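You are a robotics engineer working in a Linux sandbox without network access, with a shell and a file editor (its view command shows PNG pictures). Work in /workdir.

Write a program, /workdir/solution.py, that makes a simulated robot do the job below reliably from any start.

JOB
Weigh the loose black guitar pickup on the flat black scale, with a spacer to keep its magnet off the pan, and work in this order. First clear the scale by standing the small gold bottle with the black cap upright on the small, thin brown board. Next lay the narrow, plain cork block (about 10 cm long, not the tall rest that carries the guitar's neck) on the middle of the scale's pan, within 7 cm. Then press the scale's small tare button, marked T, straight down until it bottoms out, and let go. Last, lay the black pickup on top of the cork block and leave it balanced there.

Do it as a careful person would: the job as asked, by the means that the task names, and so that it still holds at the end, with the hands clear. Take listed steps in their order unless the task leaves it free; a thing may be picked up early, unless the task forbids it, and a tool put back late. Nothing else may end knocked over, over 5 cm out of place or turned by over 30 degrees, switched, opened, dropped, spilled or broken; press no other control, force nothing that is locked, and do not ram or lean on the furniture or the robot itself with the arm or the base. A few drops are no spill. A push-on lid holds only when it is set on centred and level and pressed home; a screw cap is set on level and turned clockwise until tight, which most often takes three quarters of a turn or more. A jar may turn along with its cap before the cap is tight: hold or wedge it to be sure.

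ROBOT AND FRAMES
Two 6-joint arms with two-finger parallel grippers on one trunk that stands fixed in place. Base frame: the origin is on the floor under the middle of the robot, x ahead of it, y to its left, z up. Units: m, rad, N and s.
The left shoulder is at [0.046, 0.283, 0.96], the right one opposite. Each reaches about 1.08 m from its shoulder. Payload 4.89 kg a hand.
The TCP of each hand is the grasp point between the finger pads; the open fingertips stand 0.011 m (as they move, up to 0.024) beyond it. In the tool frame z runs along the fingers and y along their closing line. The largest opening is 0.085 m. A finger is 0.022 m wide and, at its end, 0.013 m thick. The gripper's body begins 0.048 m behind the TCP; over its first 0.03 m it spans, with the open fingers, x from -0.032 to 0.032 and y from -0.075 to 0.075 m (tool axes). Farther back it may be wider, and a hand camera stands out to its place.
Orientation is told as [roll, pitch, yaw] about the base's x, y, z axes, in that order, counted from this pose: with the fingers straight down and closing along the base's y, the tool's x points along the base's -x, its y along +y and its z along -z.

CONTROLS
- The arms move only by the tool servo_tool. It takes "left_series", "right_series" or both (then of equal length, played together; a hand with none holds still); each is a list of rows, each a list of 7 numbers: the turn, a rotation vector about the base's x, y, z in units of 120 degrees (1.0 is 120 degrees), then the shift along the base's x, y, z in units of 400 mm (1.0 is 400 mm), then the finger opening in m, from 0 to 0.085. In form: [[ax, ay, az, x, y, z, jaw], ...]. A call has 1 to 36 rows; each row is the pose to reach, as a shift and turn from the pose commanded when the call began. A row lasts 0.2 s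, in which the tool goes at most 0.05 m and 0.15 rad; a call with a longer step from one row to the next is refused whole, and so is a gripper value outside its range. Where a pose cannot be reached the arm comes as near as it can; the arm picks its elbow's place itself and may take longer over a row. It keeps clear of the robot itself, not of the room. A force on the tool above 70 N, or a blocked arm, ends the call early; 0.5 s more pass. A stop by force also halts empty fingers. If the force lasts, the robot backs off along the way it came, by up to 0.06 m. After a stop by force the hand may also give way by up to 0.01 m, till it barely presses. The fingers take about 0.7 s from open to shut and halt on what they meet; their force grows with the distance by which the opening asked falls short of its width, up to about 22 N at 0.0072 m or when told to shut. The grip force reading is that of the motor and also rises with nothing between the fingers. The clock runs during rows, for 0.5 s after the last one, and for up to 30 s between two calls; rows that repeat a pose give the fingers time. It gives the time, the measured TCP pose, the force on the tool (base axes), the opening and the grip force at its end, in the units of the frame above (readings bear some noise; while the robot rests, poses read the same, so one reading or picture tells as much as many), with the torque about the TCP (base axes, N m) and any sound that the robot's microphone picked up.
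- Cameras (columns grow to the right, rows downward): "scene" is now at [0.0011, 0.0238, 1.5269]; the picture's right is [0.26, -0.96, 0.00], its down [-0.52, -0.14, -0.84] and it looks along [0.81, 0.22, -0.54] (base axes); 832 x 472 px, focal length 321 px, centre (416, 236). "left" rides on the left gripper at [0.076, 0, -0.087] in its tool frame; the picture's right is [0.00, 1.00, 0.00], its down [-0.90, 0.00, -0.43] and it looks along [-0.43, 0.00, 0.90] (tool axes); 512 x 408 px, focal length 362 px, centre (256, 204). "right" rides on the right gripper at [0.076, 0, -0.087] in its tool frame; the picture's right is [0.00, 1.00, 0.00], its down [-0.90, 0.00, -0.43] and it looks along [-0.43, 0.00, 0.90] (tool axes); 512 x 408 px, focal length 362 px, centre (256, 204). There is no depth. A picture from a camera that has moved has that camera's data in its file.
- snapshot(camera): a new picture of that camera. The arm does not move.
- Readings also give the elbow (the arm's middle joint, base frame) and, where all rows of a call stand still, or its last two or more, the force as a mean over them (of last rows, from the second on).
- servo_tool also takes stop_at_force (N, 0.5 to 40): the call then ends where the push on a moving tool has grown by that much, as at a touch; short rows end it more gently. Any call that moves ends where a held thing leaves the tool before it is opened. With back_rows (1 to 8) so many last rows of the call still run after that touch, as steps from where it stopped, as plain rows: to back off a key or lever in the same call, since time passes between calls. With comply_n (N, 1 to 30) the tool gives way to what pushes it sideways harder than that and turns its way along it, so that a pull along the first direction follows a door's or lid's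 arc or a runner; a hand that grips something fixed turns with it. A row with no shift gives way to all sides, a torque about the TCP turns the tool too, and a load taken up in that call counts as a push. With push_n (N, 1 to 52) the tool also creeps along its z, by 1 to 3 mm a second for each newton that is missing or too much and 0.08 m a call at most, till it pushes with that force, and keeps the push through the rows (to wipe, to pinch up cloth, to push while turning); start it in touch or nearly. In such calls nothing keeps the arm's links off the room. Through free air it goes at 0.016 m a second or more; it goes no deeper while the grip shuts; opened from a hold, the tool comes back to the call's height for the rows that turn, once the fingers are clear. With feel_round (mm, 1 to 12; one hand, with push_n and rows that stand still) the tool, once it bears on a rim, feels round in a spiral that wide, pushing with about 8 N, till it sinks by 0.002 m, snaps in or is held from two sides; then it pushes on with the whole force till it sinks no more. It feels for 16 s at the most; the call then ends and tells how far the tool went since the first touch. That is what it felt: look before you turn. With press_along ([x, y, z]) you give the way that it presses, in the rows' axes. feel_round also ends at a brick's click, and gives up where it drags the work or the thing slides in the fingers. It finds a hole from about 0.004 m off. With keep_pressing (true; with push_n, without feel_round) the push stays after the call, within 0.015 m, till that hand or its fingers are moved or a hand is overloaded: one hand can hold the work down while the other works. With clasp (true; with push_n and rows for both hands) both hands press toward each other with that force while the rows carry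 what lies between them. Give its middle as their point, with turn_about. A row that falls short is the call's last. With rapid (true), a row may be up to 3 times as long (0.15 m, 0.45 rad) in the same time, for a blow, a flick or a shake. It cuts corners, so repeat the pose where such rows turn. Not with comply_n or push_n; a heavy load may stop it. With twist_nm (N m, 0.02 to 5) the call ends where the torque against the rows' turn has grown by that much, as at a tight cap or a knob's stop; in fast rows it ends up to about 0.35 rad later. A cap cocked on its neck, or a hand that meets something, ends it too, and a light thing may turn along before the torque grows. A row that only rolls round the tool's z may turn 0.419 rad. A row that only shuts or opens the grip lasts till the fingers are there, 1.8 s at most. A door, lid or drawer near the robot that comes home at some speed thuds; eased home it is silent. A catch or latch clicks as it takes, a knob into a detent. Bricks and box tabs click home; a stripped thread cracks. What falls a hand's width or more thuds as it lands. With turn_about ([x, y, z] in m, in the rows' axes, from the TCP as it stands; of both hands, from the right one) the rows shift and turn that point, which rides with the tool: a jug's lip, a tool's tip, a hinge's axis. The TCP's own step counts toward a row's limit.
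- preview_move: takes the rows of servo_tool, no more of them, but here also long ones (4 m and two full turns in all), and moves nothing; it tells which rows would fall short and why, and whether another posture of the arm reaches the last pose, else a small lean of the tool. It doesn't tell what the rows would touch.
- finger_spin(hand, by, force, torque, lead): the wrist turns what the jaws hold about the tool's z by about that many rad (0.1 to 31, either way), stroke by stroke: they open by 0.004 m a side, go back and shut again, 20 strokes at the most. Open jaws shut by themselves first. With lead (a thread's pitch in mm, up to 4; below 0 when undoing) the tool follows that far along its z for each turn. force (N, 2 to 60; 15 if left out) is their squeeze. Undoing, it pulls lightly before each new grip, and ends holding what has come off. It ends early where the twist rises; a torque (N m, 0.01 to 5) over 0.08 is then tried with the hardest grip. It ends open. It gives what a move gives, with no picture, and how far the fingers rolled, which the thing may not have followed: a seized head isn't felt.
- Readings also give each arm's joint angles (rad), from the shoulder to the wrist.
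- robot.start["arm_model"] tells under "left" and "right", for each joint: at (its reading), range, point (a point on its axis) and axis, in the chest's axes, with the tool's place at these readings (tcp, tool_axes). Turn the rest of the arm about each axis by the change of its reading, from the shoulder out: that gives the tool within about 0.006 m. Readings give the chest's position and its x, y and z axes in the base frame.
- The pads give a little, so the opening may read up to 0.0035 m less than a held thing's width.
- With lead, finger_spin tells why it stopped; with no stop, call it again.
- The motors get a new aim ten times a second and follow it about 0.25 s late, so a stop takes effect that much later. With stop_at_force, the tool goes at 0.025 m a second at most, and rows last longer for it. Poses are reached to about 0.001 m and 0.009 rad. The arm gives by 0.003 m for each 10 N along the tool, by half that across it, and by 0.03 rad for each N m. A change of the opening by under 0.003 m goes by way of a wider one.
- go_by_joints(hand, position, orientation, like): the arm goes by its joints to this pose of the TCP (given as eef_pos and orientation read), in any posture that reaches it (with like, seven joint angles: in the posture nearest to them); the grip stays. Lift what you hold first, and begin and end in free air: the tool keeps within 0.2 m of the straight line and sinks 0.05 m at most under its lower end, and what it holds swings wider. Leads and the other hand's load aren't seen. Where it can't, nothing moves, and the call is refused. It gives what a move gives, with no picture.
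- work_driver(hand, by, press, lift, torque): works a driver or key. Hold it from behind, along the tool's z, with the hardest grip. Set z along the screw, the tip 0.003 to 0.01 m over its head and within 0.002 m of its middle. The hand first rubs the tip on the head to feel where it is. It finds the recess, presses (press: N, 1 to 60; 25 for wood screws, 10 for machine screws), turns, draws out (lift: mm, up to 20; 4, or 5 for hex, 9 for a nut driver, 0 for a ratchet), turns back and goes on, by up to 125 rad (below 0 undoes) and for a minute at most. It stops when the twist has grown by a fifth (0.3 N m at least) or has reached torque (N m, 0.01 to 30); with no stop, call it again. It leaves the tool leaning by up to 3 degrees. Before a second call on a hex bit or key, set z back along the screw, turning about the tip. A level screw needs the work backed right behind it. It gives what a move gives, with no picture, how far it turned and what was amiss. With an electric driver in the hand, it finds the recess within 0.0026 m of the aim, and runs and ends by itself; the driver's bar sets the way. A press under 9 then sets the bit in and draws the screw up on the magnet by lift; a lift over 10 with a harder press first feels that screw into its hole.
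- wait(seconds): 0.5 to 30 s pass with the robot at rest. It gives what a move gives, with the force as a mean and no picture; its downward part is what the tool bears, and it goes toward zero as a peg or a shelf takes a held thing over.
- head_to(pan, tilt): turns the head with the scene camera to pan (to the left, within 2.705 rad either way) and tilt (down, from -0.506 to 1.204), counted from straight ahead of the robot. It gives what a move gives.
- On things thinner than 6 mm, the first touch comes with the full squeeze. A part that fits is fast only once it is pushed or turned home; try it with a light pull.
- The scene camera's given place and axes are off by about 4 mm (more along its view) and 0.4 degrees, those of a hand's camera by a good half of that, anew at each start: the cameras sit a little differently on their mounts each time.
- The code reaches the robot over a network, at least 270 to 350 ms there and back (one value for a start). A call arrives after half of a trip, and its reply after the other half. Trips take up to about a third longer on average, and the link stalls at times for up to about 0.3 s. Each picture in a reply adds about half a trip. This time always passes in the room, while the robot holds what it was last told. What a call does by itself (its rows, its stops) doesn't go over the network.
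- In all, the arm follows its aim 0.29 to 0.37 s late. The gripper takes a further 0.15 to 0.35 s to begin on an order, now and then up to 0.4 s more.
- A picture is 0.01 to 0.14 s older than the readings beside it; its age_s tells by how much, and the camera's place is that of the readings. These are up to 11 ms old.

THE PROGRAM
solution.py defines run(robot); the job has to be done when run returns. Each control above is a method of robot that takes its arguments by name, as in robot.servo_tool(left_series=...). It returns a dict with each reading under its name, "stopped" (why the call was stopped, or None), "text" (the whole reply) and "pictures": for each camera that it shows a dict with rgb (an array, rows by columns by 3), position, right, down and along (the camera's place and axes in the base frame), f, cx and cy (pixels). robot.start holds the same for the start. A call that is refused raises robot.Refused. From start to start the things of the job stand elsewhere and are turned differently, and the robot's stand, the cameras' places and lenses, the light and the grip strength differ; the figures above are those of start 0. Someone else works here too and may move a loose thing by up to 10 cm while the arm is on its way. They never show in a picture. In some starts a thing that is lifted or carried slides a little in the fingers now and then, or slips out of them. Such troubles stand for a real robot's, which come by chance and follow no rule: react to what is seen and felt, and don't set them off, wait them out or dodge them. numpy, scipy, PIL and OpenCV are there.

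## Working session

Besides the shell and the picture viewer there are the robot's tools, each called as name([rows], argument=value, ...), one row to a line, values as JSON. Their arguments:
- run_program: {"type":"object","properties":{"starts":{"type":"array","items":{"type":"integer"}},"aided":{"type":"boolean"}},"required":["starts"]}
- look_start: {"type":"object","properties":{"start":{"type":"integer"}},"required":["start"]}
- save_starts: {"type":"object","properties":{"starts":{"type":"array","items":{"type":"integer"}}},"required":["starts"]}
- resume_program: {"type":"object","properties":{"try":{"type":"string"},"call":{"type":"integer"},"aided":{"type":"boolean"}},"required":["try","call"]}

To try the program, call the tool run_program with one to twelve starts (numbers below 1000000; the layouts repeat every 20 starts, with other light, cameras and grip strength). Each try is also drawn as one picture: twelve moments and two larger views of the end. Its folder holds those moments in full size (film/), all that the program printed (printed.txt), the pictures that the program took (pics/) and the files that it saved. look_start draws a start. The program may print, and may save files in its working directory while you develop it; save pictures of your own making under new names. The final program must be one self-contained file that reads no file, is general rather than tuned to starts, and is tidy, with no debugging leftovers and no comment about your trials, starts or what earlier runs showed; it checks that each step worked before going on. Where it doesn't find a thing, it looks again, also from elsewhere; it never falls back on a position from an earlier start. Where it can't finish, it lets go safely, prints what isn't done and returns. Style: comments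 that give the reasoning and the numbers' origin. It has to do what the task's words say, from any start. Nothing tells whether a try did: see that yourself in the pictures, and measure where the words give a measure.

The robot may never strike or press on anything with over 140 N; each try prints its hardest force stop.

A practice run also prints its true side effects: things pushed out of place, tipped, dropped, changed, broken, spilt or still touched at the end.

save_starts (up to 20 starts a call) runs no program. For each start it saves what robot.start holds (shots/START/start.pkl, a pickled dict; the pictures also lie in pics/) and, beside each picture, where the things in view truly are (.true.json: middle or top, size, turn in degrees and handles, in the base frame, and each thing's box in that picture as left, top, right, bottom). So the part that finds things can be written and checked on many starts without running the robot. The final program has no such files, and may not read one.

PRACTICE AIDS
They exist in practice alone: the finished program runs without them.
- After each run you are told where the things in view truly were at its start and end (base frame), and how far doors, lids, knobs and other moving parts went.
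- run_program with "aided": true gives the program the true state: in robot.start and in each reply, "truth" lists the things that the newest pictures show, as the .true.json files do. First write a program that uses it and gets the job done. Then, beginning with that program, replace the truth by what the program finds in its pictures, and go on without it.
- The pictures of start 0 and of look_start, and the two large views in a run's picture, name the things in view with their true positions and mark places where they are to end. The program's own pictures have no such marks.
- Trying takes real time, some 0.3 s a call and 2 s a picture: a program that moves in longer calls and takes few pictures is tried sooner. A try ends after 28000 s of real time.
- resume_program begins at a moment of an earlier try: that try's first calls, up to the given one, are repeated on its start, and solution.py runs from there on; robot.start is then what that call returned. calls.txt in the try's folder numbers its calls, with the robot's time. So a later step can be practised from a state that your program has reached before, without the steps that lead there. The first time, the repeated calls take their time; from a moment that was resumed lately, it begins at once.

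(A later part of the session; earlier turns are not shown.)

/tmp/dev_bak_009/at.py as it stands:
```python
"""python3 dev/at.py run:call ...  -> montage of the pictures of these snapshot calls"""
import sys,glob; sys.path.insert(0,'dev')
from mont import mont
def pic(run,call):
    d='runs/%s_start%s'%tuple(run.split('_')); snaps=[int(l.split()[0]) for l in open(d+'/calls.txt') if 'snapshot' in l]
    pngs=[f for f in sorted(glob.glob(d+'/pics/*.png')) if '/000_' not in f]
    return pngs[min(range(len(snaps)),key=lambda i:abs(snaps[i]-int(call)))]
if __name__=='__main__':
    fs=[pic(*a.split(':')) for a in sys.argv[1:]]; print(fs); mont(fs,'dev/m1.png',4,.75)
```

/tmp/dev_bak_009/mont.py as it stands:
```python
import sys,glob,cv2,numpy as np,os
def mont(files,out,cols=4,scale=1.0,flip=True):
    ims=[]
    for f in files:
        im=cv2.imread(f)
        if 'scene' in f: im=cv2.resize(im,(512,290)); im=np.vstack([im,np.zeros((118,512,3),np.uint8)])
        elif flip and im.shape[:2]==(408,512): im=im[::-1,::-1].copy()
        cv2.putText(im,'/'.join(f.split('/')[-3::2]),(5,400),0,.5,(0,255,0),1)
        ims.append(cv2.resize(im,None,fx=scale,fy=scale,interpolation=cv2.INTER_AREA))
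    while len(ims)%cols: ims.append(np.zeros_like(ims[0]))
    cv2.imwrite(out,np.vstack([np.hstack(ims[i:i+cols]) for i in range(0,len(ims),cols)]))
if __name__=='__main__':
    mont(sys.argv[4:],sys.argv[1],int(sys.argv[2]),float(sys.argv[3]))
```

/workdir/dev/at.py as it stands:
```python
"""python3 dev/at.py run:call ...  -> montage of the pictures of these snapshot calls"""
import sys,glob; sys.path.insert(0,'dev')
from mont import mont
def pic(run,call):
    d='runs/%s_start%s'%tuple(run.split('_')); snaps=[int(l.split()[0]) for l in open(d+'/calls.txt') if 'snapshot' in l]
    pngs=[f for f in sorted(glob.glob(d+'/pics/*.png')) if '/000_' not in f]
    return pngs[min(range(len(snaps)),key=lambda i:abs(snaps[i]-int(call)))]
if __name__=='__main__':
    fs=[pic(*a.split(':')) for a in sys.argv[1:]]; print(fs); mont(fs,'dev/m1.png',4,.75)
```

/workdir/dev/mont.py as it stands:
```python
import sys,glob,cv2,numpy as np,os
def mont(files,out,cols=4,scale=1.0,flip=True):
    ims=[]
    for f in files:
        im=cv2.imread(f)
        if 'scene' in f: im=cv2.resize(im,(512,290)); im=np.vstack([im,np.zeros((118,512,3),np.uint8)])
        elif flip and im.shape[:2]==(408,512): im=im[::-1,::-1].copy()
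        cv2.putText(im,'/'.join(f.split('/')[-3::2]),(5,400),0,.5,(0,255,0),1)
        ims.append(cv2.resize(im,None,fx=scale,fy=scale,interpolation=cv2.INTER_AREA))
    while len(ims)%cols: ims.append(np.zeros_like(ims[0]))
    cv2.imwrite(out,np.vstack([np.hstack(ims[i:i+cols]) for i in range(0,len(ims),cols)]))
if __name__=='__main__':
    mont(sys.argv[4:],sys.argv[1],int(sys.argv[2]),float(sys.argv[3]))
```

```bash
cd /workdir; awk '/FORCED SLIDE pickup/{f=1} f' runs/022_start71/log.txt | grep -E "NUDGE|truth|nudge l|nudge r|GRASP" | cut -c1-150 | head -60; grep -B1 -h "NATURAL DROP" runs/0*/log.txt | grep '#' | awk '{print $2,$5}' | sort | uniq -c; python3 dev/at.py 022_71:95 022_71:104 022_71:113 022_71:122 022_71:131 022_71:140 022_71:158 022_71:176
```

```text
      truth pickup [ 0.724 -0.168  0.878] -168.0 24
NUDGE pickup(0.727 -0.171 0.870 y12 t0 s0.64 v1.0 e9)
  #98 bring/nudge r 226.8 10 [ 0.727 -0.168  0.914] [-0.  0. 10.] w 0.0 [ 0.1  2.4 21.2] F2/1 stopped in row 8 (right hand): the force on the tool cha
  #99 bring/nudge r 229.7 10 [ 0.737 -0.207  0.911] [ 0.  0. 10.] w 0.0 [-0.1 -0.6  0.6] F1/1  
  #100 bring/nudge r 231.6 5 [ 0.735 -0.208  0.972] [-0.  0. 10.] w 0.0 [-1.7 -0.3  0.7] F1/-0  
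NUDGE pickup(0.727 -0.171 0.870 y12 t0 s0.62 v1.0 e9)
  #107 bring/nudge r 246.0 10 [ 0.726 -0.172  0.912] [-0.  0. 10.] w 0.0 [-0.1 -1.2 19.5] F1/0 stopped in row 7 (right hand): the force on the tool ch
  #108 bring/nudge r 249.0 10 [ 0.737 -0.21   0.909] [ 0. -0. 10.] w 0.0 [0.3 0.4 0.4] F1/0  
  #109 bring/nudge r 250.9 5 [ 0.736 -0.209  0.968] [-0. -0. 10.] w 0.0 [-1.1  0.9 -0.7] F1/0  
NUDGE pickup(0.727 -0.172 0.870 y12 t0 s0.62 v1.0 e9)
  #116 bring/nudge r 264.9 10 [ 0.727 -0.171  0.913] [ 0.  0. 10.] w 0.0002 [ 0.6  0.8 19.9] F1/1 stopped in row 7 (right hand): the force on the tool
  #117 bring/nudge r 267.8 10 [ 0.736 -0.21   0.908] [ 0.  0. 10.] w 0.0002 [-1.1 -0.2 -0.7] F1/-1  
  #118 bring/nudge r 269.8 5 [ 0.736 -0.211  0.968] [ 0.  0. 10.] w 0.0002 [-0.2 -1.  -0.5] F1/-0  
NUDGE pickup(0.727 -0.171 0.870 y12 t0 s0.65 v1.0 e9!!)
  #125 bring/nudge r 283.1 10 [ 0.726 -0.171  0.913] [ 0. -0. 10.] w 0.0001 [-1.1 -0.4 19.8] F1/1 stopped in row 7 (right hand): the force on the tool
  #126 bring/nudge r 286.1 10 [ 0.736 -0.21   0.909] [-0. -0. 10.] w 0.0001 [-0.2 -0.2  0.3] F1/1  
  #127 bring/nudge r 288.1 5 [ 0.736 -0.21   0.97 ] [-0. -0. 10.] w 0.0001 [-0.3  0.   1.1] F1/-0  
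NUDGE pickup(0.727 -0.171 0.870 y13 t0 s0.64 v1.0 e9!!)
  #134 bring/nudge r 301.5 10 [ 0.727 -0.171  0.913] [ 0. -0. 10.] w 0.0 [ 0.1  0.3 19.8] F1/0 stopped in row 7 (right hand): the force on the tool ch
  #135 bring/nudge r 304.5 10 [ 0.738 -0.209  0.909] [-0. -0. 10.] w 0.0 [0.2 0.4 0.2] F1/0  
  #136 bring/nudge r 306.4 5 [ 0.738 -0.21   0.97 ] [ 0. -0. 10.] w 0.0 [ 0.7 -1.3  1. ] F1/-0  
NUDGE pickup(0.727 -0.171 0.870 y12 t0 s0.63 v1.0 e9)
  #143 bring/nudge r 320.0 10 [ 0.728 -0.172  0.913] [ 0.  0. 10.] w 0.0 [ 1.  -0.6 19.6] F2/1 stopped in row 7 (right hand): the force on the tool ch
  #144 bring/nudge r 323.0 10 [ 0.738 -0.21   0.909] [-0.  0. 10.] w 0.0 [-0.4  0.7  0.2] F1/0  
  #145 bring/nudge r 325.0 5 [ 0.736 -0.209  0.97 ] [ 0.  0. 10.] w 0.0 [-2.1  0.7  0.7] F1/1  
NUDGE pickup(0.727 -0.171 0.870 y12 t0 s0.65 v1.0 e9)
  #152 bring/nudge r 338.6 10 [ 0.726 -0.171  0.913] [ 0.  0. 10.] w 0.0001 [-1.2  0.1 20. ] F1/0 stopped in row 7 (right hand): the force on the tool
  #153 bring/nudge r 341.6 10 [ 0.737 -0.21   0.909] [-0.  0. 10.] w 0.0001 [ 0.4 -0.5  0.2] F1/-0  
  #154 bring/nudge r 343.6 5 [ 0.737 -0.209  0.97 ] [-0.  0. 10.] w 0.0001 [-0.1  0.6  1.1] F0/-0  
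NUDGE pickup(0.727 -0.172 0.870 y11 t0 s0.61 v1.0 e9)
  #161 bring/nudge r 357.1 10 [ 0.727 -0.171  0.912] [-0.  0. 10.] w 0.0001 [ 0.3  0.5 19.3] F1/-0 stopped in row 7 (right hand): the force on the too
  #162 bring/nudge r 360.1 10 [ 0.738 -0.21   0.909] [ 0.  0. 10.] w 0.0001 [-0.2 -0.5  0.5] F1/-0  
  #163 bring/nudge r 362.1 5 [ 0.738 -0.211  0.969] [-0.  0. 10.] w 0.0001 [ 0.1 -1.   0.5] F1/0  
      truth pickup [ 0.725 -0.174  0.87 ] -169.0 0
NUDGE pickup(0.725 -0.176 0.870 y11 t0 s0.84 v1.0 e2)
  #170 bring/nudge r 375.9 10 [ 0.725 -0.176  0.904] [0. 0. 9.] w 0.0001 [ 0.1  0.2 11.2] F1/1 stopped in row 9 (right hand): the force on the tool ch
  #171 bring/nudge r 378.9 10 [ 0.735 -0.214  0.904] [-0.  0. 10.] w 0.0001 [-0.5  0.3  4. ] F8/8  
  #172 bring/nudge r 380.8 5 [ 0.735 -0.214  0.964] [-0.  0. 10.] w 0.0001 [-0.3 -0.5  0. ] F1/-0  
      truth pickup [ 0.735 -0.213  0.87 ] -168.0 0
GRASP pickup right [ 0.735 -0.215  0.887] [11.  0.] 0.07 0.13 to [ 0.731 -0.052  0.916]
      truth pickup [ 0.682 -0.079  0.949] -90.0 0
      truth pickup [ 0.729 -0.051  0.926] -90.0 0
      1 bring/transfer/carry 10
      1 bring/transfer/carry 12
      1 bring/transfer/carry 13
      2 bring/transfer/carry 15
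      2 bring/transfer/carry 18
      1 bring/transfer/carry 20
      1 bring/transfer/carry 29
      1 bring/transfer/carry 4
      3 bring/transfer/carry 9
      1 transfer/carry/follow 10
      1 transfer/carry/follow 11
      1 transfer/carry/follow 27
['runs/022_start71/pics/121_right.png', 'runs/022_start71/pics/132_right.png', 'runs/022_start71/pics/142_right.png', 'runs/022_start71/pics/153_right.png', 'runs/022_start71/pics/163_right.png', 'runs/022_start71/pics/173_right.png', 'runs/022_start71/pics/193_right.png', 'runs/022_start71/pics/213_right.png']
```

View /workdir/dev/m1.png

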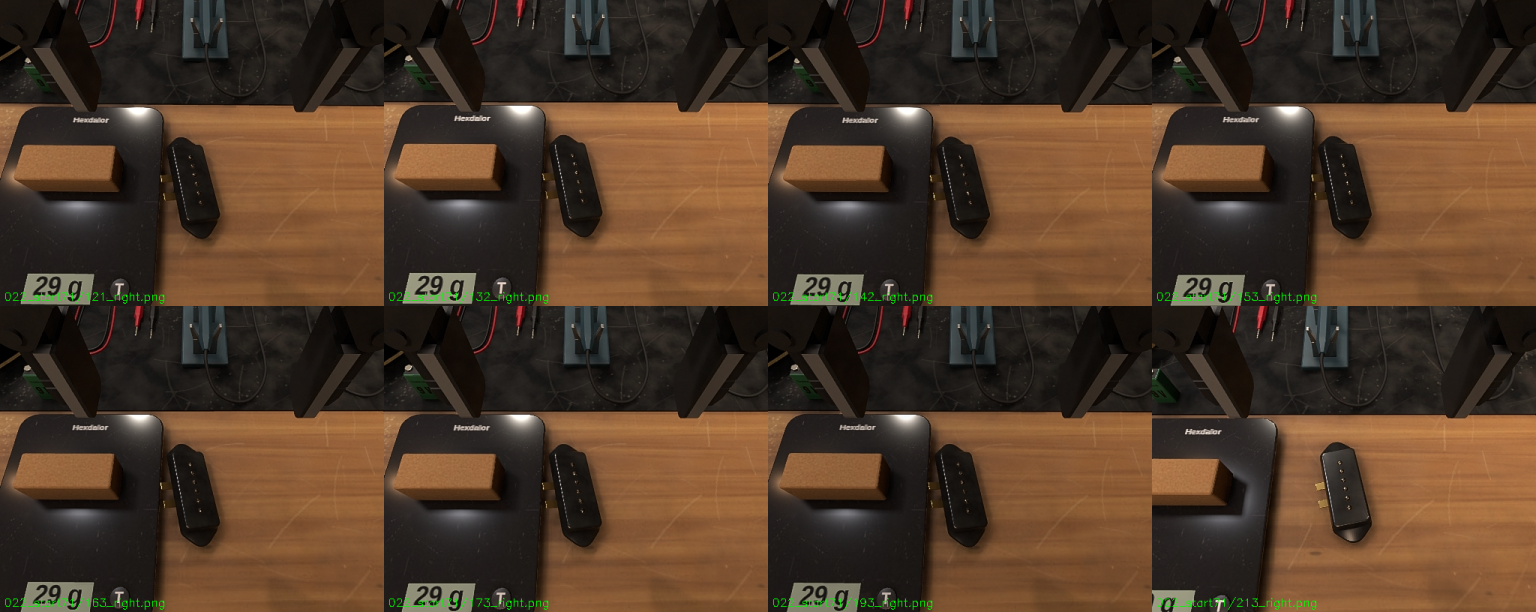

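```bash
cd /workdir && cat dev/build.py && wc -l dev/p*.py && cat dev/p0_head.py dev/p2_motion.py
```

```text
import sys
parts=['p0_head.py','p1_vision.py','p1b_bench.py','p2_motion.py','p3_plan.py','p4_job.py']
src=''.join(open('dev/'+f).read() for f in parts)
if 'PAR[' in src: src=open('dev/par.py').read()+src
if len(sys.argv)>1: src+='\nDROPS=%s\nDROP_ROWS=%s\n'%(sys.argv[1],sys.argv[2] if len(sys.argv)>2 else 25)+open('dev/spy.py').read()
open('solution.py','w').write(src); compile(src,'s','exec')
  146 dev/p0_head.py
  302 dev/p1_vision.py
  246 dev/p1_vision_old.py
  170 dev/p1b_bench.py
  162 dev/p2_motion.py
  216 dev/p3_plan.py
  306 dev/p4_job.py
    3 dev/par.py
 1551 total
"""Weigh a guitar pickup on a cork spacer.

The job: stand the gold bottle on the board, lay the cork on the scale's pan,
press the tare button, and lay the pickup on the cork.

The hand cameras find each thing by matching a model of its edges and colours.
One loop then does the first step that does not hold yet and looks again, so a
thing that was moved or has slipped is simply found and fetched once more.
Lengths are in m, angles in rad and forces in N, all in the base frame.
"""
import copy
import functools
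import itertools
from dataclasses import dataclass, replace

import cv2
import numpy as np
from scipy.spatial import ConvexHull
from scipy.spatial.transform import Rotation

# Measured dimensions. A thing's frame sits in the middle of its box, with x along it
# (the scale: away from its display) and z up (the bottle: toward its cap).
BENCH = 0.860
SIZE = {"scale": (0.220, 0.170, 0.018), "board": (0.080, 0.050, 0.006), "cork": (0.090, 0.036, 0.038),
        "pickup": (0.115, 0.040, 0.020), "bottle": (0.032, 0.032, 0.072)}
PAN_MIDDLE = np.array([0.018, 0.0, 0.009])
DISPLAY = np.array([-0.086, 0.0, 0.009])
BUTTON = np.array([-0.086, -0.055, 0.012])  # middle of its top; it is 16 mm wide and sinks by 2 mm

UP = np.array([0.0, 0.0, 1.0])
deg = np.radians


class GiveUp(Exception):
    """The job cannot be carried on."""


# ------------------------------------------------------------------ geometry

def wrap(angle, period=2 * np.pi):
    return (angle + period / 2) % period - period / 2


def yawed(angle):
    c, s = np.cos(angle), np.sin(angle)
    return np.array([[c, -s, 0], [s, c, 0], [0, 0, 1.0]])


def pitched(angle):
    c, s = np.cos(angle), np.sin(angle)
    return np.array([[c, 0, s], [0, 1.0, 0], [-s, 0, c]])


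def apart(a, b):
    """Distance between two places as seen from above."""
    return np.hypot(a[0] - b[0], a[1] - b[1])


def grid(*ticks):
    """All combinations of some values along each axis."""
    return np.stack(np.meshgrid(*ticks, indexing="ij"), axis=-1)


def box_points(low, high, spacing=0.015):
    """Points that cover the surface of a box."""
    points = grid(*(np.linspace(a, b, int(np.ceil((b - a) / spacing)) + 1) for a, b in zip(low, high))).reshape(-1, 3)
    return points[(np.isclose(points, low) | np.isclose(points, high)).any(axis=1)]


@dataclass
class Column:
    """An obstacle: a rectangle on the bench, filled up to a height."""
    middle: np.ndarray
    yaw: float
    half: np.ndarray
    top: float

    def local(self, points):
        return (points[..., :2] - self.middle) @ yawed(self.yaw)[:2, :2]

    def gap(self, points):
        """Sideways distance of points from the rectangle, below 0 inside it."""
        beyond = np.abs(self.local(points)) - self.half
        return np.linalg.norm(np.maximum(beyond, 0), axis=-1) + np.minimum(beyond.max(axis=-1), 0)

    def room(self, points):
        """How far a body keeps off it. Heights are known to 1 mm and places to 3 mm, so room above counts threefold."""
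        return np.maximum(self.gap(points), 3 * (points[:, 2] - self.top)).min()


@dataclass
class Thing:
    """One of the five things of the job, in a pose."""
    kind: str
    centre: np.ndarray
    axes: np.ndarray
    score: float = 0.0  # how well it matched a picture, 0 to 1
    shown: float = 0.0  # the share of its edges that this picture showed

    @property
    def size(self):
        return np.array(SIZE[self.kind])

    @property
    def tilt(self):
        return np.arccos(np.clip(self.axes[2, 2], -1, 1))

    @property
    def fallen(self):
        """Whether it lies on its side."""
        return self.tilt > deg(60)

    @property
    def yaw(self):
        """Heading of its long side (a fallen bottle: toward the cap)."""
        axis = self.axes[:, 2 if self.kind == "bottle" and self.fallen else 0]
        return np.arctan2(axis[1], axis[0])

    @property
    def top(self):
        return self.centre[2] + np.abs(self.axes[2]) @ self.size / 2

    @property
    def foot(self):
        return 2 * self.centre[2] - self.top

    @property
    def column(self):
        half = np.abs(yawed(-self.yaw) @ self.axes) @ self.size / 2
        return Column(self.centre[:2], self.yaw, half[:2], self.top)

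    def at(self, local):
        """Points of its own frame in the base frame."""
        return self.centre + np.asarray(local) @ self.axes.T

    def surface(self):
        return self.at(box_points(-self.size / 2, self.size / 2))

    def moved(self, turn, shift):
        return replace(self, centre=turn @ self.centre + shift, axes=turn @ self.axes)

    def off(self, other):
        """How far it is from another pose of itself; a turn counts by what it does 4 cm from the middle."""
        axis = 2 if self.kind == "bottle" else 0
        turn = np.linalg.norm(np.cross(self.axes[:, axis], other.axes[:, axis]))
        return max(np.linalg.norm(self.centre - other.centre), 0.04 * turn)


# ------------------------------------------------------------------ the arms

OPEN = 0.085
TIP = 0.023  # the fingertips stand this far beyond the TCP when gripping or shut, 0.011 when open


def pose(point, heading, lean=0.0):
    """A hand pose: the TCP, then the turn about the vertical and the lean about the closing line.

    The fingers always close level; with a lean above 0 they point toward the heading.
    """
    return np.array([point[0], point[1], point[2], heading, lean])


def raised(q, by):
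    return q + [0, 0, by, 0, 0]


def tool_axes(q):
    return yawed(q[3]) @ pitched(-q[4]) @ np.diag([-1.0, 1.0, -1.0])


def sampled(corners, step):
    """Poses along straight legs, a step apart; turns stay under the servo's 0.15 rad a row."""
    corners = np.array(corners)
    legs = np.diff(corners, axis=0)
    shifts, turns = np.linalg.norm(legs[:, :3], axis=1), np.linalg.norm(legs[:, 3:], axis=1)
    rows = np.maximum(shifts / step, turns / min(0.13, 8 * step))
    along = np.concatenate([[0], np.cumsum(rows + 1e-6)])
    ticks = np.linspace(0, along[-1], int(np.ceil(along[-1])) + 1)[1:]
    return list(np.column_stack([np.interp(ticks, along, column) for column in corners.T]))


def finger_points(opening, tip=TIP):
    """Both fingers in the tool frame: the pad's carrier and the knuckle that stands out behind it."""
    inner = opening / 2
    finger = np.vstack([box_points((-0.011, inner, tip - 0.030), (0.011, inner + 0.013, tip)),
                        box_points((-0.015, inner, -0.048), (0.015, inner + 0.033, tip - 0.040))])
    return finger, finger * [1, -1, 1]


# The rest of the hand in the tool frame: palm, coupling, wrist and camera.
HAND_BODY = np.vstack([box_points((-0.032, -0.05, -0.078), (0.032, 0.05, -0.048), 0.02),
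                       box_points((-0.045, -0.045, -0.19), (0.045, 0.045, -0.09), 0.045),
                       box_points((-0.06, -0.06, -0.30), (0.06, 0.06, -0.19), 0.06),
                       box_points((0.04, -0.022, -0.11), (0.096, 0.022, -0.068), 0.022)])


@functools.lru_cache
def hand_points(opening):
    return np.vstack([*finger_points(opening), HAND_BODY])


class Arm:
    """One arm with its hand and camera, moved in terms of hand poses."""

    # Upper arm and forearm add up to 0.817; the elbow is kept a little bent.
    STRETCH = 0.800

    def __init__(self, robot, side):
        self.robot, self.side, self.state = robot, side, robot.start
        self.sign = 1 if side == "left" else -1
        self.opening, self.aim = OPEN, np.array(self.read("eef_pos"))
        model = robot.start["arm_model"][side]
        points, axes = np.array(model["point"]), np.array(model["axis"])
        self.shoulder = points[0] + robot.start["chest position"]
        self.offset = (points[6] - points[0]) @ axes[1]
        self.hand_length = np.linalg.norm(np.cross(points[5] - model["tcp"], axes[5]))
        self.wrist_link = abs((points[6] - points[5]) @ axes[5])

    def read(self, name):
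        return self.state[self.side + "_" + name]

    @property
    def axes(self):
        return Rotation.from_euler("xyz", self.read("orientation")).as_matrix() @ np.diag([-1.0, 1.0, -1.0])

    @property
    def q(self):
        """The hand's measured pose."""
        axes = self.axes
        heading = np.arctan2(-axes[0, 1], axes[1, 1])
        lean = np.arctan2(axes[:, 2] @ yawed(heading)[:, 0], -axes[2, 2])
        return self.unwound(pose(self.read("eef_pos"), heading, lean))

    def posture(self, q):
        """Shoulder pan, shoulder-to-wrist distance and wrist roll that a pose asks for."""
        axes = tool_axes(q)
        wrist = q[:3] - self.hand_length * axes[:, 2] - self.shoulder
        pan = np.arctan2(wrist[1], wrist[0]) - np.arcsin(self.offset / np.hypot(*wrist[:2]))
        normal = yawed(pan)[:, 1]
        link = np.cross(axes[:, 2], normal)
        link /= np.linalg.norm(link)
        stretch = np.linalg.norm(wrist - self.wrist_link * link - self.offset * normal)
        return pan, stretch, np.arctan2(link @ axes[:, 1], -link @ axes[:, 0])

    def unwound(self, q):
        """The same pose with its heading within half a turn of the arm, so that no move winds up the wrist."""
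        pan = self.posture(q)[0]
        return pose(q, pan + wrap(q[3] - pan), q[4])

    def reaches(self, q):
        """Each arm also keeps to its own side and the middle, clear of the other."""
        _, stretch, roll = self.posture(q)
        return stretch < self.STRETCH and abs(roll) < deg(165) and self.sign * q[1] > -0.32

    def drawn_in(self, q):
        """A pose drawn toward the shoulder until it is within reach."""
        q = q.copy()
        while self.posture(q)[1] > self.STRETCH:
            q[:2] -= 0.005 * yawed(self.posture(q)[0])[:2, 0]
        return q

    def servo(self, rows, **options):
        self.state = self.robot.servo_tool(**{self.side + "_series": rows}, **options)
        # Rows count from the place last aimed at, which friction keeps the hand up to 6 mm short of.
        # After a stop or a miss the aim is where the hand has come to; a push leaves it 0.5 mm a newton deeper.
        self.aim = self.aim + 0.4 * np.array(rows[-1][3:6])
        if self.state["stopped"] or "push_n" in options or np.linalg.norm(self.aim - self.read("eef_pos")) > 0.009:
            self.aim = self.read("eef_pos") + 0.0005 * options.get("push_n", 0) * self.axes[:, 2]
        return not self.state["stopped"]

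    def go(self, *goals, step=0.04, rest=1, **options):
        """Move through poses by a step each 0.2 s and rest there for some rows. False if the move was stopped."""
        path = sampled([self.q, *goals], step)
        path += path[-1:] * rest
        while path:
            # A call takes 36 rows, and its turns are rotation vectors, which wrap at half a turn.
            start, axes, rows = self.q, self.axes, []
            while path and len(rows) < 36 and np.abs(path[0][3:] - start[3:]).sum() < 2.8:
                q = path.pop(0)
                turn = Rotation.from_matrix(tool_axes(q) @ axes.T).as_rotvec()
                rows.append([*(turn / deg(120)), *((q[:3] - self.aim) / 0.4), self.opening])
            if not self.servo(rows, **options):
                return False
        return True

    def travel(self, q):
        """Go to a pose; all but small shifts lead over the top of everything near the strip."""
        start, q = self.q, self.unwound(q)
        if apart(start, q) < 0.02 and np.abs(start[3:] - q[3:]).max() < 0.2:
            return self.go(q)
        ends = [raised(end, max(0, CLUTTER + TIP + 0.05 - end[2])) for end in (start, q)]
        return self.go(*(self.drawn_in(p) for p in sampled([start, *ends], 0.02)), q)

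    def fingers(self, opening):
        """Open or shut the fingers."""
        self.opening = float(np.clip(opening, 0, OPEN))
        self.servo([[0] * 6 + [self.opening]] * 2)

    def holds(self, width):
        """Whether the fingers are shut on something of this width; the pads give by up to 3.5 mm."""
        return abs(self.read("width") - width) < 0.005

    def view(self):
        """A new picture, with the fingers masked out."""
        view = View(self.robot.snapshot(camera=self.side)["pictures"][self.side])
        width = self.read("width")
        fingers = finger_points(width, 0.024 - 0.013 * (width / OPEN) ** 3)  # they swing back as they open
        return view.without((self.read("eef_pos") + points @ self.axes.T for points in fingers), margin=5)
```

```bash
cd /workdir && cat dev/p4_job.py
```

```text
# ------------------------------------------------------------------ the job

BASE = {"bottle": "board", "cork": "scale", "pickup": "cork"}
STEPS = {"bottle": "stand the bottle on the board", "cork": "lay the cork on the pan",
         "tare": "press the tare button", "pickup": "lay the pickup on the cork"}
EMPTY = 0.008  # fingers that shut to less than this hold nothing


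class Job:
    """Does the steps in their order, each until a picture or a reading shows that it holds."""

    def __init__(self, robot):
        self.arms = [Arm(robot, "left"), Arm(robot, "right")]
        self.arm = self.arms[1]
        self.bench = Bench()
        self.things = self.bench.things
        self.planner = Planner(self.bench, self.arms)
        self.held = None  # the thing in the working hand, in that hand's frame
        self.tared, self.clicks, self.guesses = False, 0, 0

    # -- looking

    def park(self, arm):
        """Off to the arm's own side, in front of the bench and well above it."""
        q = pose((0.5, 0.5 * arm.sign, 1.15), 0)
        if np.linalg.norm(arm.q - q) > 0.03:
            arm.opening = OPEN
            arm.travel(q)

    def use(self, arm):
        """Work with an arm; the other gets out of its way."""
        self.arm = arm
        self.park(self.arms[arm is self.arms[0]])
        return arm

    def arm_for(self, place):
        """Keep to the working arm unless a place lies well over on the other's side."""
        return self.use(self.arm if self.arm.sign * place[1] > -0.2 else self.arms[int(place[1] < 0)])

    def look_at(self, place, height=0.2, heading=0.0):
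        """Look down on a place with the TCP at a height over the bench, and note all that is seen."""
        arm = self.arm_for(place)
        arm.opening = OPEN
        # The camera sits 0.076 behind and 0.087 above the TCP. Aimed 20 degrees forward of
        # straight down, it has the place just under the picture's middle and clear of the fingers.
        ahead = (height + 0.087 - 0.02) * np.tan(deg(20)) - 0.076
        arm.travel(arm.drawn_in(pose([*(place[:2] - ahead * yawed(heading)[:2, 0]), BENCH + height], heading)))
        view = arm.view()
        self.bench.update_all(view)
        return view

    def survey(self):
        """From 0.34 m up a picture spans 0.65 m of the bench, so three cover what the arms reach."""
        for x in (0.74, 0.62, 0.86):
            if self.bench.front is None:
                self.look_at(np.array([x, -0.05]), 0.34)
        if self.bench.front is None:
            raise GiveUp("the bench was not found")
        for y in (-0.35, 0.35):
            self.look_at(np.array([self.bench.back - 0.1, y]), 0.34)

    def need(self, kind):
        """Seek a thing that is not known: around its last place first, then along the bench."""
        if kind in self.things:
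            return self.things[kind]
        middle = self.bench.back - 0.1
        last = self.bench.last_place.get(kind, np.array([middle, 0.0]))
        along = sorted(np.arange(-0.6, 0.61, 0.2), key=lambda y: abs(y - last[1]))
        stations = [(last, 0.26, 0), (last, 0.16, 0.7), (last, 0.16, -0.7)]
        stations += [(np.array([middle, y]), 0.3, 0) for y in along]
        stations += [(np.array([middle, y + 0.1]), 0.2, 0.4) for y in along]
        for place, height, heading in stations:
            if kind not in self.things:
                self.look_at(place, height, heading)
        if kind not in self.things:
            hunch = self.bench.hunches.get(kind)
            self.guesses += 1
            if not hunch or hunch.score < 0.7 * SURE[kind] or self.guesses > 3:
                raise GiveUp(f"the {kind} was not found")
            self.bench.note(hunch)  # nothing else lies on the strip, so a weak match there is worth a try
        if apart(self.things[kind].centre, last) < 0.03 or self.things[kind].score < SURE[kind]:
            self.bench.faint.add(kind)  # it had not gone, but lies in a way that hardly shows
        return self.things[kind]

    # -- the state of the job

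    def goal(self, kind):
        """The middle of a thing's base; the cork lies across the pan, in line with the way that things come."""
        base = self.things[BASE[kind]]
        if kind == "bottle":
            return Goal(base.at([0, 0, base.size[2] / 2]), HEADINGS, UP)
        if kind == "cork":
            return Goal(base.at(PAN_MIDDLE), base.yaw + deg([90, -90]), UP)
        return Goal(base.at([0, 0, base.size[2] / 2]), base.yaw + deg([0, 180]), UP)

    def rests(self, kind):
        """Whether a thing was last seen level and well within its place."""
        if kind not in self.things or BASE[kind] not in self.things:
            return False
        thing, goal = self.things[kind], self.goal(kind)
        along, across, _ = np.abs((thing.centre - goal.point) @ self.things[BASE[kind]].axes)
        # The bottle's whole foot is on the board, the cork is within 5 cm where 7 are allowed,
        # and the pickup's middle is at least 8 mm inside the cork's edges.
        limit = {"bottle": (0.024, 0.009), "cork": (0.035, 0.035), "pickup": (0.025, 0.010)}[kind]
        level = np.sin(thing.tilt) < np.sin(deg(5))
        return level and along < limit[0] and across < limit[1] and abs(thing.foot - goal.point[2]) < 0.004

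    def open_steps(self):
        return [step for step in STEPS if not (self.tared if step == "tare" else self.rests(step))]

    # -- moving a thing

    def grasp(self, kind, goal, grasp):
        """Take a thing, looking again just before: someone may have moved it. True if it is held."""
        for _ in range(3):
            arm, thing = self.use(grasp.arm), self.things[kind]
            arm.opening = grasp.opening
            arm.travel(raised(grasp.q, thing.top + TIP + 0.017 - grasp.q[2]))  # the open tips some 3 cm over it
            self.bench.update(arm.view(), kind)
            if kind not in self.things:
                self.planner.failed.append((thing, grasp.q[3]))
                return False
            if self.things[kind].off(thing) < 0.006:  # no more than two views differ by
                break
            grasp = self.planner.plan(self.things[kind], goal, self.planner.grasps(self.things[kind]))
            if not grasp:
                return False
        else:
            return False
        q = grasp.q + [*(self.things[kind].centre - thing.centre), 0, 0]
        if kind != "bottle" or thing.fallen:
            q[3] += wrap(self.things[kind].yaw - thing.yaw, np.pi)
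        thing, above = self.things[kind], pose([*q[:2], arm.q[2]], *q[3:])
        # 4 N is well over the force reading's noise and harms nothing.
        arm.go(above, q, step=0.01, stop_at_force=4)
        if np.linalg.norm(arm.q[:3] - q[:3]) < 0.006:
            arm.fingers(0)
            if arm.holds(grasp.width):
                self.held = squeezed(in_hand(thing, arm.q))
                return True
            arm.fingers(grasp.opening)
        self.planner.failed.append((thing, q[3]))
        arm.go(above, step=0.02)
        return False

    def follow(self, route, width):
        """Take the held thing along a route. False as soon as the hold changes or the thing meets something."""
        downhill = np.diff([q[2] for q in (self.arm.q, *route)]) < -0.002
        for down, stretch in itertools.groupby(zip(downhill, route), key=lambda pair: pair[0]):
            # The hand feels its way down, or it might jam a thing that has slid against the bench.
            pace = {"step": 0.006, "stop_at_force": 4} if down else {"step": 0.016}
            if not (self.arm.go(*(q for _, q in stretch), **pace) and self.arm.holds(width)):
                return False
        return True

    def carry(self, width, goal, base):
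        """Carry the held thing until it hangs over the goal, or until something is amiss."""
        arm, kind = self.arm, self.held.kind
        route = self.planner.route(arm, self.held, width, goal)
        if base:
            # Just short of the base it is still in view: see that nobody has moved it.
            known = self.things[base]
            short = sum(1 for _ in itertools.takewhile(
                lambda q: known.column.gap(carried(self.held, q).surface()).min() > 0.01, route))
            if not self.follow(route[:short], width):
                return
            route = route[short:]
            self.bench.note(carried(self.held, arm.q))
            if self.bench.update(arm.view(), base) and self.things[base].off(known) > 0.012:
                route = self.planner.route(arm, self.held, width, self.goal(kind))
            else:
                self.bench.note(known)  # this close view is partial: only a plain shift counts
        if arm.read("width") > EMPTY:
            self.follow(route, width)

    def set_down(self):
        """Lower the held thing until it bears on something, let go and rise."""
        arm, thing = self.arm, carried(self.held, self.arm.q)
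        if arm.read("width") > EMPTY:
            arm.go(raised(arm.q, BENCH - 0.008 - thing.foot), step=0.006, stop_at_force=3)
        thing, self.held, width = carried(self.held, arm.q), None, arm.read("width")
        if width > EMPTY:
            arm.fingers(width + 0.006)  # gently at first, so that it settles between the pads
            arm.fingers(width + 0.024)
        arm.go(arm.drawn_in(raised(arm.q, 0.07)), step=0.02)
        self.bench.disturb(thing.kind, thing.centre)
        if width > EMPTY:
            thing.centre[2] += self.bench.ground(thing.kind, thing.centre) - thing.foot
            self.bench.note(replace(thing, score=0))

    def transfer(self, kind, goal, grasp, base=None):
        if self.grasp(kind, goal, grasp):
            self.carry(grasp.width, goal, base)
            self.set_down()

    def lay_aside(self, thing, grasps, onward=None):
        """Lay a thing on a free spot, so turned that it can be taken to an onward goal. False if there is no way."""
        for spot, turn in itertools.product(self.planner.free_spots(thing), deg([0, 45, -45, 90, -90, 135, -135, 180])):
            goal = Goal(spot, [thing.yaw + turn], thing.axes[2])
            grasp = self.planner.plan(thing, goal, grasps)
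            laid = Thing(thing.kind, spot + (thing.centre[2] - thing.foot) * UP, yawed(turn) @ thing.axes)
            if grasp and (not onward or self.planner.plan(laid, onward, self.planner.grasps(laid))):
                self.transfer(thing.kind, goal, grasp)
                return True
        return False

    def nudge(self, thing):
        """Draw a thing out of a tight place with the shut fingertips, or tip a pickup back onto its base."""
        shift = self.planner.way_out(thing)
        if shift is None:
            raise GiveUp(f"there is no room to take the {thing.kind}")
        arm = self.arm_for(thing.centre)
        q = pose([*thing.centre[:2], thing.top + TIP + 0.01], arm.posture(pose(thing.centre, 0))[0])
        arm.travel(raised(q, 0.03))
        arm.fingers(0)
        if not arm.go(q, pose(thing.centre + TIP * UP, q[3]), step=0.006, stop_at_force=3):
            # The arm gives 0.3 mm a newton: 2 to 4 mm deeper, the rubber tips press with about 10 N,
            # which drags any of these things, the heaviest of which weighs 1.2 N.
            arm.go(raised(arm.q, -0.002), raised(arm.q + [*shift, 0, 0], -0.004), step=0.005, stop_at_force=22)
        arm.go(arm.drawn_in(raised(arm.q, 0.06)), step=0.02)
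        self.bench.disturb(thing.kind, thing.centre + shift)

    def bring(self, kind):
        """One try at putting a thing in its place, or at least at making that possible."""
        self.look_at(self.bench.last_place[kind])
        if len(self.things) < len(KINDS) or self.rests(kind):
            return
        if kind == "cork":
            self.tared, self.clicks = False, 0
        thing, goal = self.things[kind], self.goal(kind)
        grasps = self.planner.grasps(thing)
        grasp = self.planner.plan(thing, goal, grasps)
        if grasp:
            self.transfer(kind, goal, grasp, BASE[kind])
        elif not (grasps and self.lay_aside(thing, grasps, goal)):
            self.nudge(thing)
        self.look_at(self.bench.last_place[kind])

    def unload(self):
        """Take the pickup off the scale or the cork, so that an earlier step can be done again."""
        pickup = self.things["pickup"]
        if not self.lay_aside(pickup, self.planner.grasps(pickup)):
            self.nudge(pickup)
        self.look_at(self.bench.last_place["pickup"])

    def tare(self):
        """Press the button with the cork alone on the pan; the click and the display tell whether it took."""
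        self.look_at(self.things["scale"].at(DISPLAY / 2))
        if not self.rests("cork"):
            return
        arm, scale = self.arm, self.things["scale"]
        touch = pose(scale.at(BUTTON) + TIP * UP, scale.yaw)
        arm.travel(raised(touch, 0.04))
        arm.fingers(0)
        touched = not arm.go(raised(touch, 0.008), raised(touch, -0.008), step=0.004, stop_at_force=2)
        sounds = arm.state["text"]
        if touched and abs(arm.q[2] - touch[2]) < 0.006:  # else it has met something other than the button
            arm.go(arm.q, rest=5, push_n=25)  # 10 N sink it by 1.6 of its 2 mm, 25 N hold it at the bottom
        bottomed, clicked = arm.read("force")[2] > 20, "click" in sounds + arm.state["text"]
        arm.go(raised(touch, 0.04), step=0.02)
        zero = self.look_at(scale.at(DISPLAY / 2)).reads_zero(self.things.get("scale", scale))
        # Glare can spoil the reading of the display: from the second click on, the click is enough.
        self.clicks += clicked
        self.tared = bottomed and bool(zero or self.clicks > (zero is False))

    def run(self):
        self.survey()
        for _ in range(24):  # five rounds do when all goes well
            for kind in KINDS:  # all have to be known, or a carry might run into one
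                self.need(kind)
            if len(self.things) < len(KINDS):
                continue
            steps, pickup = self.open_steps(), self.things["pickup"]
            if not steps:
                # The board is out of sight from the scale: see that the first step still holds.
                self.look_at(self.things["bottle"].centre)
                if not self.open_steps():
                    return
            elif steps[0] in ("cork", "tare") and pickup.top > BENCH + pickup.size[2] + 0.003:
                self.unload()
            elif steps[0] == "tare":
                self.tare()
            else:
                self.bring(steps[0])
        if self.open_steps():
            raise GiveUp("too many tries")

    def clear_hands(self):
        """Put down whatever is still held, and get out of the way."""
        if self.held:
            self.set_down()
        self.park(self.arm)


def run(robot):
    job = Job(robot)
    try:
        job.run()
    except (GiveUp, robot.Refused) as reason:
        print(f"Stopped: {reason}. Not done: {'; '.join(STEPS[step] for step in job.open_steps())}.")
    else:
        print("Done: bottle on the board, cork on the pan, scale tared, pickup on the cork.")
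    finally:
        job.clear_hands()
```

```bash
cd /workdir && cat dev/p3_plan.py
```

```text
# ------------------------------------------------------------------ planning

HEADINGS = deg(np.arange(-180, 180, 15))
CLEARANCE = 0.016  # kept under a carried thing: so low, it stays upright if it slips
# The height of the part that the pads grip, which is the most that can hang below the fingertips after a slide.
HANG = {"bottle": 0.041, "cork": 0.038, "pickup": 0.020}


@dataclass
class Goal:
    """Where a thing is to rest: the point under its middle, the yaws that will do, and its own side that is up."""
    point: np.ndarray
    yaws: np.ndarray
    up: np.ndarray


@dataclass
class Grasp:
    """A way to take a thing: the hand's pose, the width to expect and the opening to come down with."""
    arm: Arm
    q: np.ndarray
    width: float
    opening: float
    cost: float


def in_hand(thing, q):
    """A thing's pose in the frame of a hand at q."""
    return thing.moved(tool_axes(q).T, -tool_axes(q).T @ q[:3])


def squeezed(held):
    """The same once the pads have centred it and turned it flat against them."""
    side = held.axes[1].copy()  # the closing line in the thing's own frame
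    if held.kind == "bottle" and abs(side[2]) < 0.7:
        side[2] = 0
    else:
        side[np.abs(side) < np.abs(side).max()] = 0
    turn = Rotation.from_rotvec(np.cross(held.axes @ side / np.linalg.norm(side), [0, 1, 0]))
    return replace(held, centre=held.centre * [1, 0, 1], axes=turn.as_matrix() @ held.axes)


def carried(held, q):
    """Where a held thing is when the hand is at q."""
    return held.moved(tool_axes(q), q[:3])


def grips(thing):
    """Ways to take a thing, as (hand pose, width between the pads, cost).

    The pads close across it with their tips 4 mm over its underside; a shallower or off-centre
    grip costs more and serves where something else is in the way.
    """
    def aimed(point, tips, heading, lean):
        q = pose(point, heading, lean)
        lowest = point[2] - TIP * np.cos(lean) - 0.011 * abs(np.sin(lean))
        q[:3] -= tool_axes(q)[:, 2] * (tips - lowest) / np.cos(lean)
        return q

    flips, across, height = (thing.yaw, thing.yaw + np.pi), thing.size[1], thing.size[2]
    if thing.kind != "bottle":
        if abs(thing.axes[2, 1]) < np.sin(deg(15)):  # else it is rolled and the pads cannot lie flat on it
            alongs = (0, -0.02, 0.02) if thing.axes[2, 2] > 0 else (-0.028, 0.028)  # upside down: beside the tabs
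            for heading, lean, along, rise in itertools.product(
                    flips, deg([0, -10, 10, -20, 20]), alongs, (0.004, 0.009, 0.021)):
                point = thing.at([along, 0, 0])
                if rise < height - 0.01:
                    yield aimed(point, point[2] - height / 2 + rise, heading, lean), across, 30 * (rise + abs(along))
        return
    body = thing.at([0, 0, -0.014])  # the middle of the bottle's straight part
    if not thing.fallen:
        for heading, lean in itertools.product(HEADINGS, deg([0, 10, 20, 30])):
            yield aimed(body, thing.foot + 0.010, heading, lean), across, 0
        return
    # Taken with a lean of about 45 degrees, a fallen bottle can be stood up by leaning as far the other way.
    for heading, lean, rise in itertools.product(flips, deg([0, -20, 20, -40, 40, -45, 45, -50, 50]), (0.004, 0.009)):
        yield aimed(body, body[2] - across / 2 + rise, heading, lean), across, 30 * rise
    for heading, lean in itertools.product(flips, deg([0, -20, 20])):  # from cap to foot
        yield aimed(thing.centre, thing.foot + 0.008, heading + np.pi / 2, lean), height, 1


class Planner:
    """Chooses hand poses by a cost that grows as they get tight, awkward or far."""

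    def __init__(self, bench, arms):
        self.bench, self.arms = bench, arms
        self.failed = []  # (thing, heading) of grasps that were blocked or did not hold

    def cost(self, arm, q, opening, thing):
        """The cost of having the hand at q around a thing; infinite if it does not reach or fit."""
        if not (arm.reaches(q) and arm.reaches(raised(q, 0.06))):
            return np.inf
        points = q[:3] + hand_points(opening) @ tool_axes(q).T
        room = min(3 * (points[:, 2].min() - BENCH), *(c.room(points) for c in self.bench.columns(thing.kind)))
        # The clutter on the mat is not mapped: reach in low over it as little as can be.
        low = points[points[:, 2] < CLUTTER + 0.005]
        intrusion = max(0, low[:, 0].max(initial=0) - max(self.bench.back, thing.surface()[:, 0].max()))
        if room < 0.003 or intrusion > 0.06:
            return np.inf
        _, stretch, roll = arm.posture(q)
        # A centimetre less than the 12 mm of room wanted costs 1, as do 3 cm of reaching in; comfort only breaks ties.
        comfort = 0.5 * abs(q[4]) + 0.15 * abs(roll) + 5 * max(0, stretch - 0.76)
        return 100 * max(0, 0.012 - room) + 30 * intrusion + comfort

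    def grasps(self, thing):
        """The grasps that fit, the best first; none after two failures in one place, as it then needs shifting."""
        failed = [heading for other, heading in self.failed if other.kind == thing.kind and other.off(thing) < 0.008]
        found = []
        for arm, (q, width, cost) in itertools.product(self.arms, grips(thing)):
            q = arm.unwound(q)
            cost += 2 * sum(abs(wrap(q[3] - heading)) < deg(20) for heading in failed)
            # The more play between the open pads and the thing, the more error they forgive.
            tightness, opening = min((self.cost(arm, q, width + play, thing) + 50 * (0.03 - play), width + play)
                                     for play in (0.030, 0.020, 0.012) if width + play < OPEN)
            if tightness < np.inf:
                found.append(Grasp(arm, q, width, opening, cost + tightness))
        return sorted(found, key=lambda grasp: grasp.cost) if len(failed) < 2 else []

    def placing(self, arm, q, held, width, goal):
        """Cost and hand pose for setting down at a goal what the hand, now at q, holds."""
        up = held.axes @ goal.up
        if held.kind == "pickup" and up[2] > 0:
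            up = -up  # it has fallen on its back, and lies as flat on that
        best = np.inf, None
        if abs(up[1]) < 0.5:  # else no lean about the closing line turns that side up
            level = pose(np.zeros(3), 0, np.arctan2(-up[0], -up[2]))
            for yaw in goal.yaws:
                end = pose(np.zeros(3), yaw - carried(held, level).yaw, level[4])
                thing = carried(held, end)
                end[:3] = goal.point - [*thing.centre[:2], thing.foot]
                end = arm.unwound(end)
                cost = self.cost(arm, end, round(width + 0.024, 3), carried(held, end)) + 0.2 * abs(end[3] - q[3])
                if cost < best[0] and abs(end[4]) < deg(56):  # leaning further, the wrist comes down to the bench
                    best = cost, end
        return best

    def plan(self, thing, goal, grasps):
        """The best of some grasps for bringing a thing to a goal, or None."""
        best, chosen = np.inf, None
        for grasp in grasps:
            if grasp.cost < best:
                cost = grasp.cost + self.placing(grasp.arm, grasp.q, in_hand(thing, grasp.q), grasp.width, goal)[0]
                if cost < best:
                    best, chosen = cost, grasp
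        return chosen

    def heights(self, path, held, width):
        """For each pose of a carry, the lowest height of the TCP that keeps hand and thing clear."""
        columns = self.bench.columns(held.kind) + [self.bench.mat(inset=0.015)]
        surface, level = held.surface(), self.bench.ground(held.kind, carried(held, path[0]).centre)
        for q in path:
            thing, hand = (q[:3] + points @ tool_axes(q).T for points in (surface, hand_points(round(width, 3))))
            under_thing, under_hand = (np.max([np.where(c.gap(body) < 0.012, c.top, BENCH) for c in columns], axis=0)
                                       for body in (thing, hand))
            lift = CLEARANCE + max((under_thing - thing[:, 2]).max(), (under_hand - hand[:, 2]).max())
            level = min(level, under_thing.max())
            if under_thing.max() > level:
                # It clears a step up by 7 mm even if it has slid to the end of its hold, or it would shove that along.
                lift = max(lift, under_thing.max() + HANG[held.kind] + 0.007 - hand[:, 2].min())
            yield q[2] + lift

    def route(self, arm, held, width, goal):
        """Poses 1 cm apart from over the hand's place to over a goal, low but clear of everything.

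        It tries lanes along the strip, and takes the one in which a slip would do least harm.
        """
        start = arm.q
        _, end = self.placing(arm, start, held, width, goal)
        if end is None:
            return []
        count = 2 + int(max(apart(start, end) / 0.01, np.abs(end[3:] - start[3:]).max() / 0.08))
        share, index = np.linspace(0, 1, count), np.arange(count)
        ramps = 0.016 * (np.abs(index[:, None] - index) - 1).clip(0)  # in place of steps, and over one pose early
        best = np.inf, None
        for lane in (end[0], *np.arange(self.bench.front + 0.06, self.bench.back - 0.03, 0.02)):
            # It turns in the first half, so that it meets the scale and the cork end on.
            path = start + (end - start) * np.minimum(1, share[:, None] * [1, 1, 1, 2, 2])
            path[:, 0] = np.interp(share, [0, 0.25, 0.75, 1], [start[0], lane, lane, end[0]])
            path[:, 2] = (list(self.heights(path, held, width)) - ramps).max(axis=1)
            # A centimetre higher counts as much as 8 cm of detour, or 4 cm nearer to the bench's edge and a fall.
            brink = np.maximum(0, self.bench.front + 0.09 - path[:, 0]).mean()
            cost = path[:, 2].mean() + 0.05 * (abs(lane - start[0]) + 1.5 * abs(lane - end[0])) + 0.25 * brink
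            if cost < best[0] and (lane == end[0] or all(arm.reaches(q) for q in path)):
                best = cost, path
        return list(best[1])

    def free_spots(self, thing):
        """A few points on the bare strip with room for a thing and the hand, the nearest first."""
        xs = np.arange(self.bench.front + 0.07, self.bench.back - 0.07, 0.03)
        points = grid(xs, np.arange(-0.6, 0.6, 0.03), [BENCH]).reshape(-1, 3)
        room = np.min([c.gap(points) for c in self.bench.columns(thing.kind)], axis=0)
        return sorted(points[room > thing.size.max() / 2 + 0.035], key=lambda p: apart(p, thing.centre))[:12:2]

    def way_out(self, thing):
        """The shift of its top that tips a thing back onto its base, or else gives it the most room, or None."""
        walls = [c for c in self.bench.columns(thing.kind) if c.top > thing.foot + 0.003] + [self.bench.mat()]
        points, options = thing.surface(), []

        def room(shift):
            """Up to the 35 mm that an open finger needs."""
            moved = points + shift
            return min(0.035, moved[:, 0].min() - self.bench.front, *(c.gap(moved).min() for c in walls))

        if thing.kind == "pickup" and abs(thing.axes[2, 1]) > 0.5:
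            shift = 0.04 * np.cross(thing.axes[:, 0], UP) * -np.sign(thing.axes[2, 1])  # its width, toward its base
            if room(shift) > 0:
                return shift - 0.01 * UP  # the top sinks as it goes over
        for heading, distance in itertools.product(HEADINGS, (0.025, 0.04, 0.06)):
            shift = distance * yawed(heading)[:, 0]
            # It must not come near an edge that it would fall over.
            supported = abs(self.bench.ground(thing.kind, thing.centre + 1.4 * shift) - thing.foot) < 0.008
            if supported and room(shift / 2) >= room(0 * shift):
                options.append((room(shift) - 0.1 * distance, tuple(shift)))
        return np.array(max(options)[1]) if options else None
```

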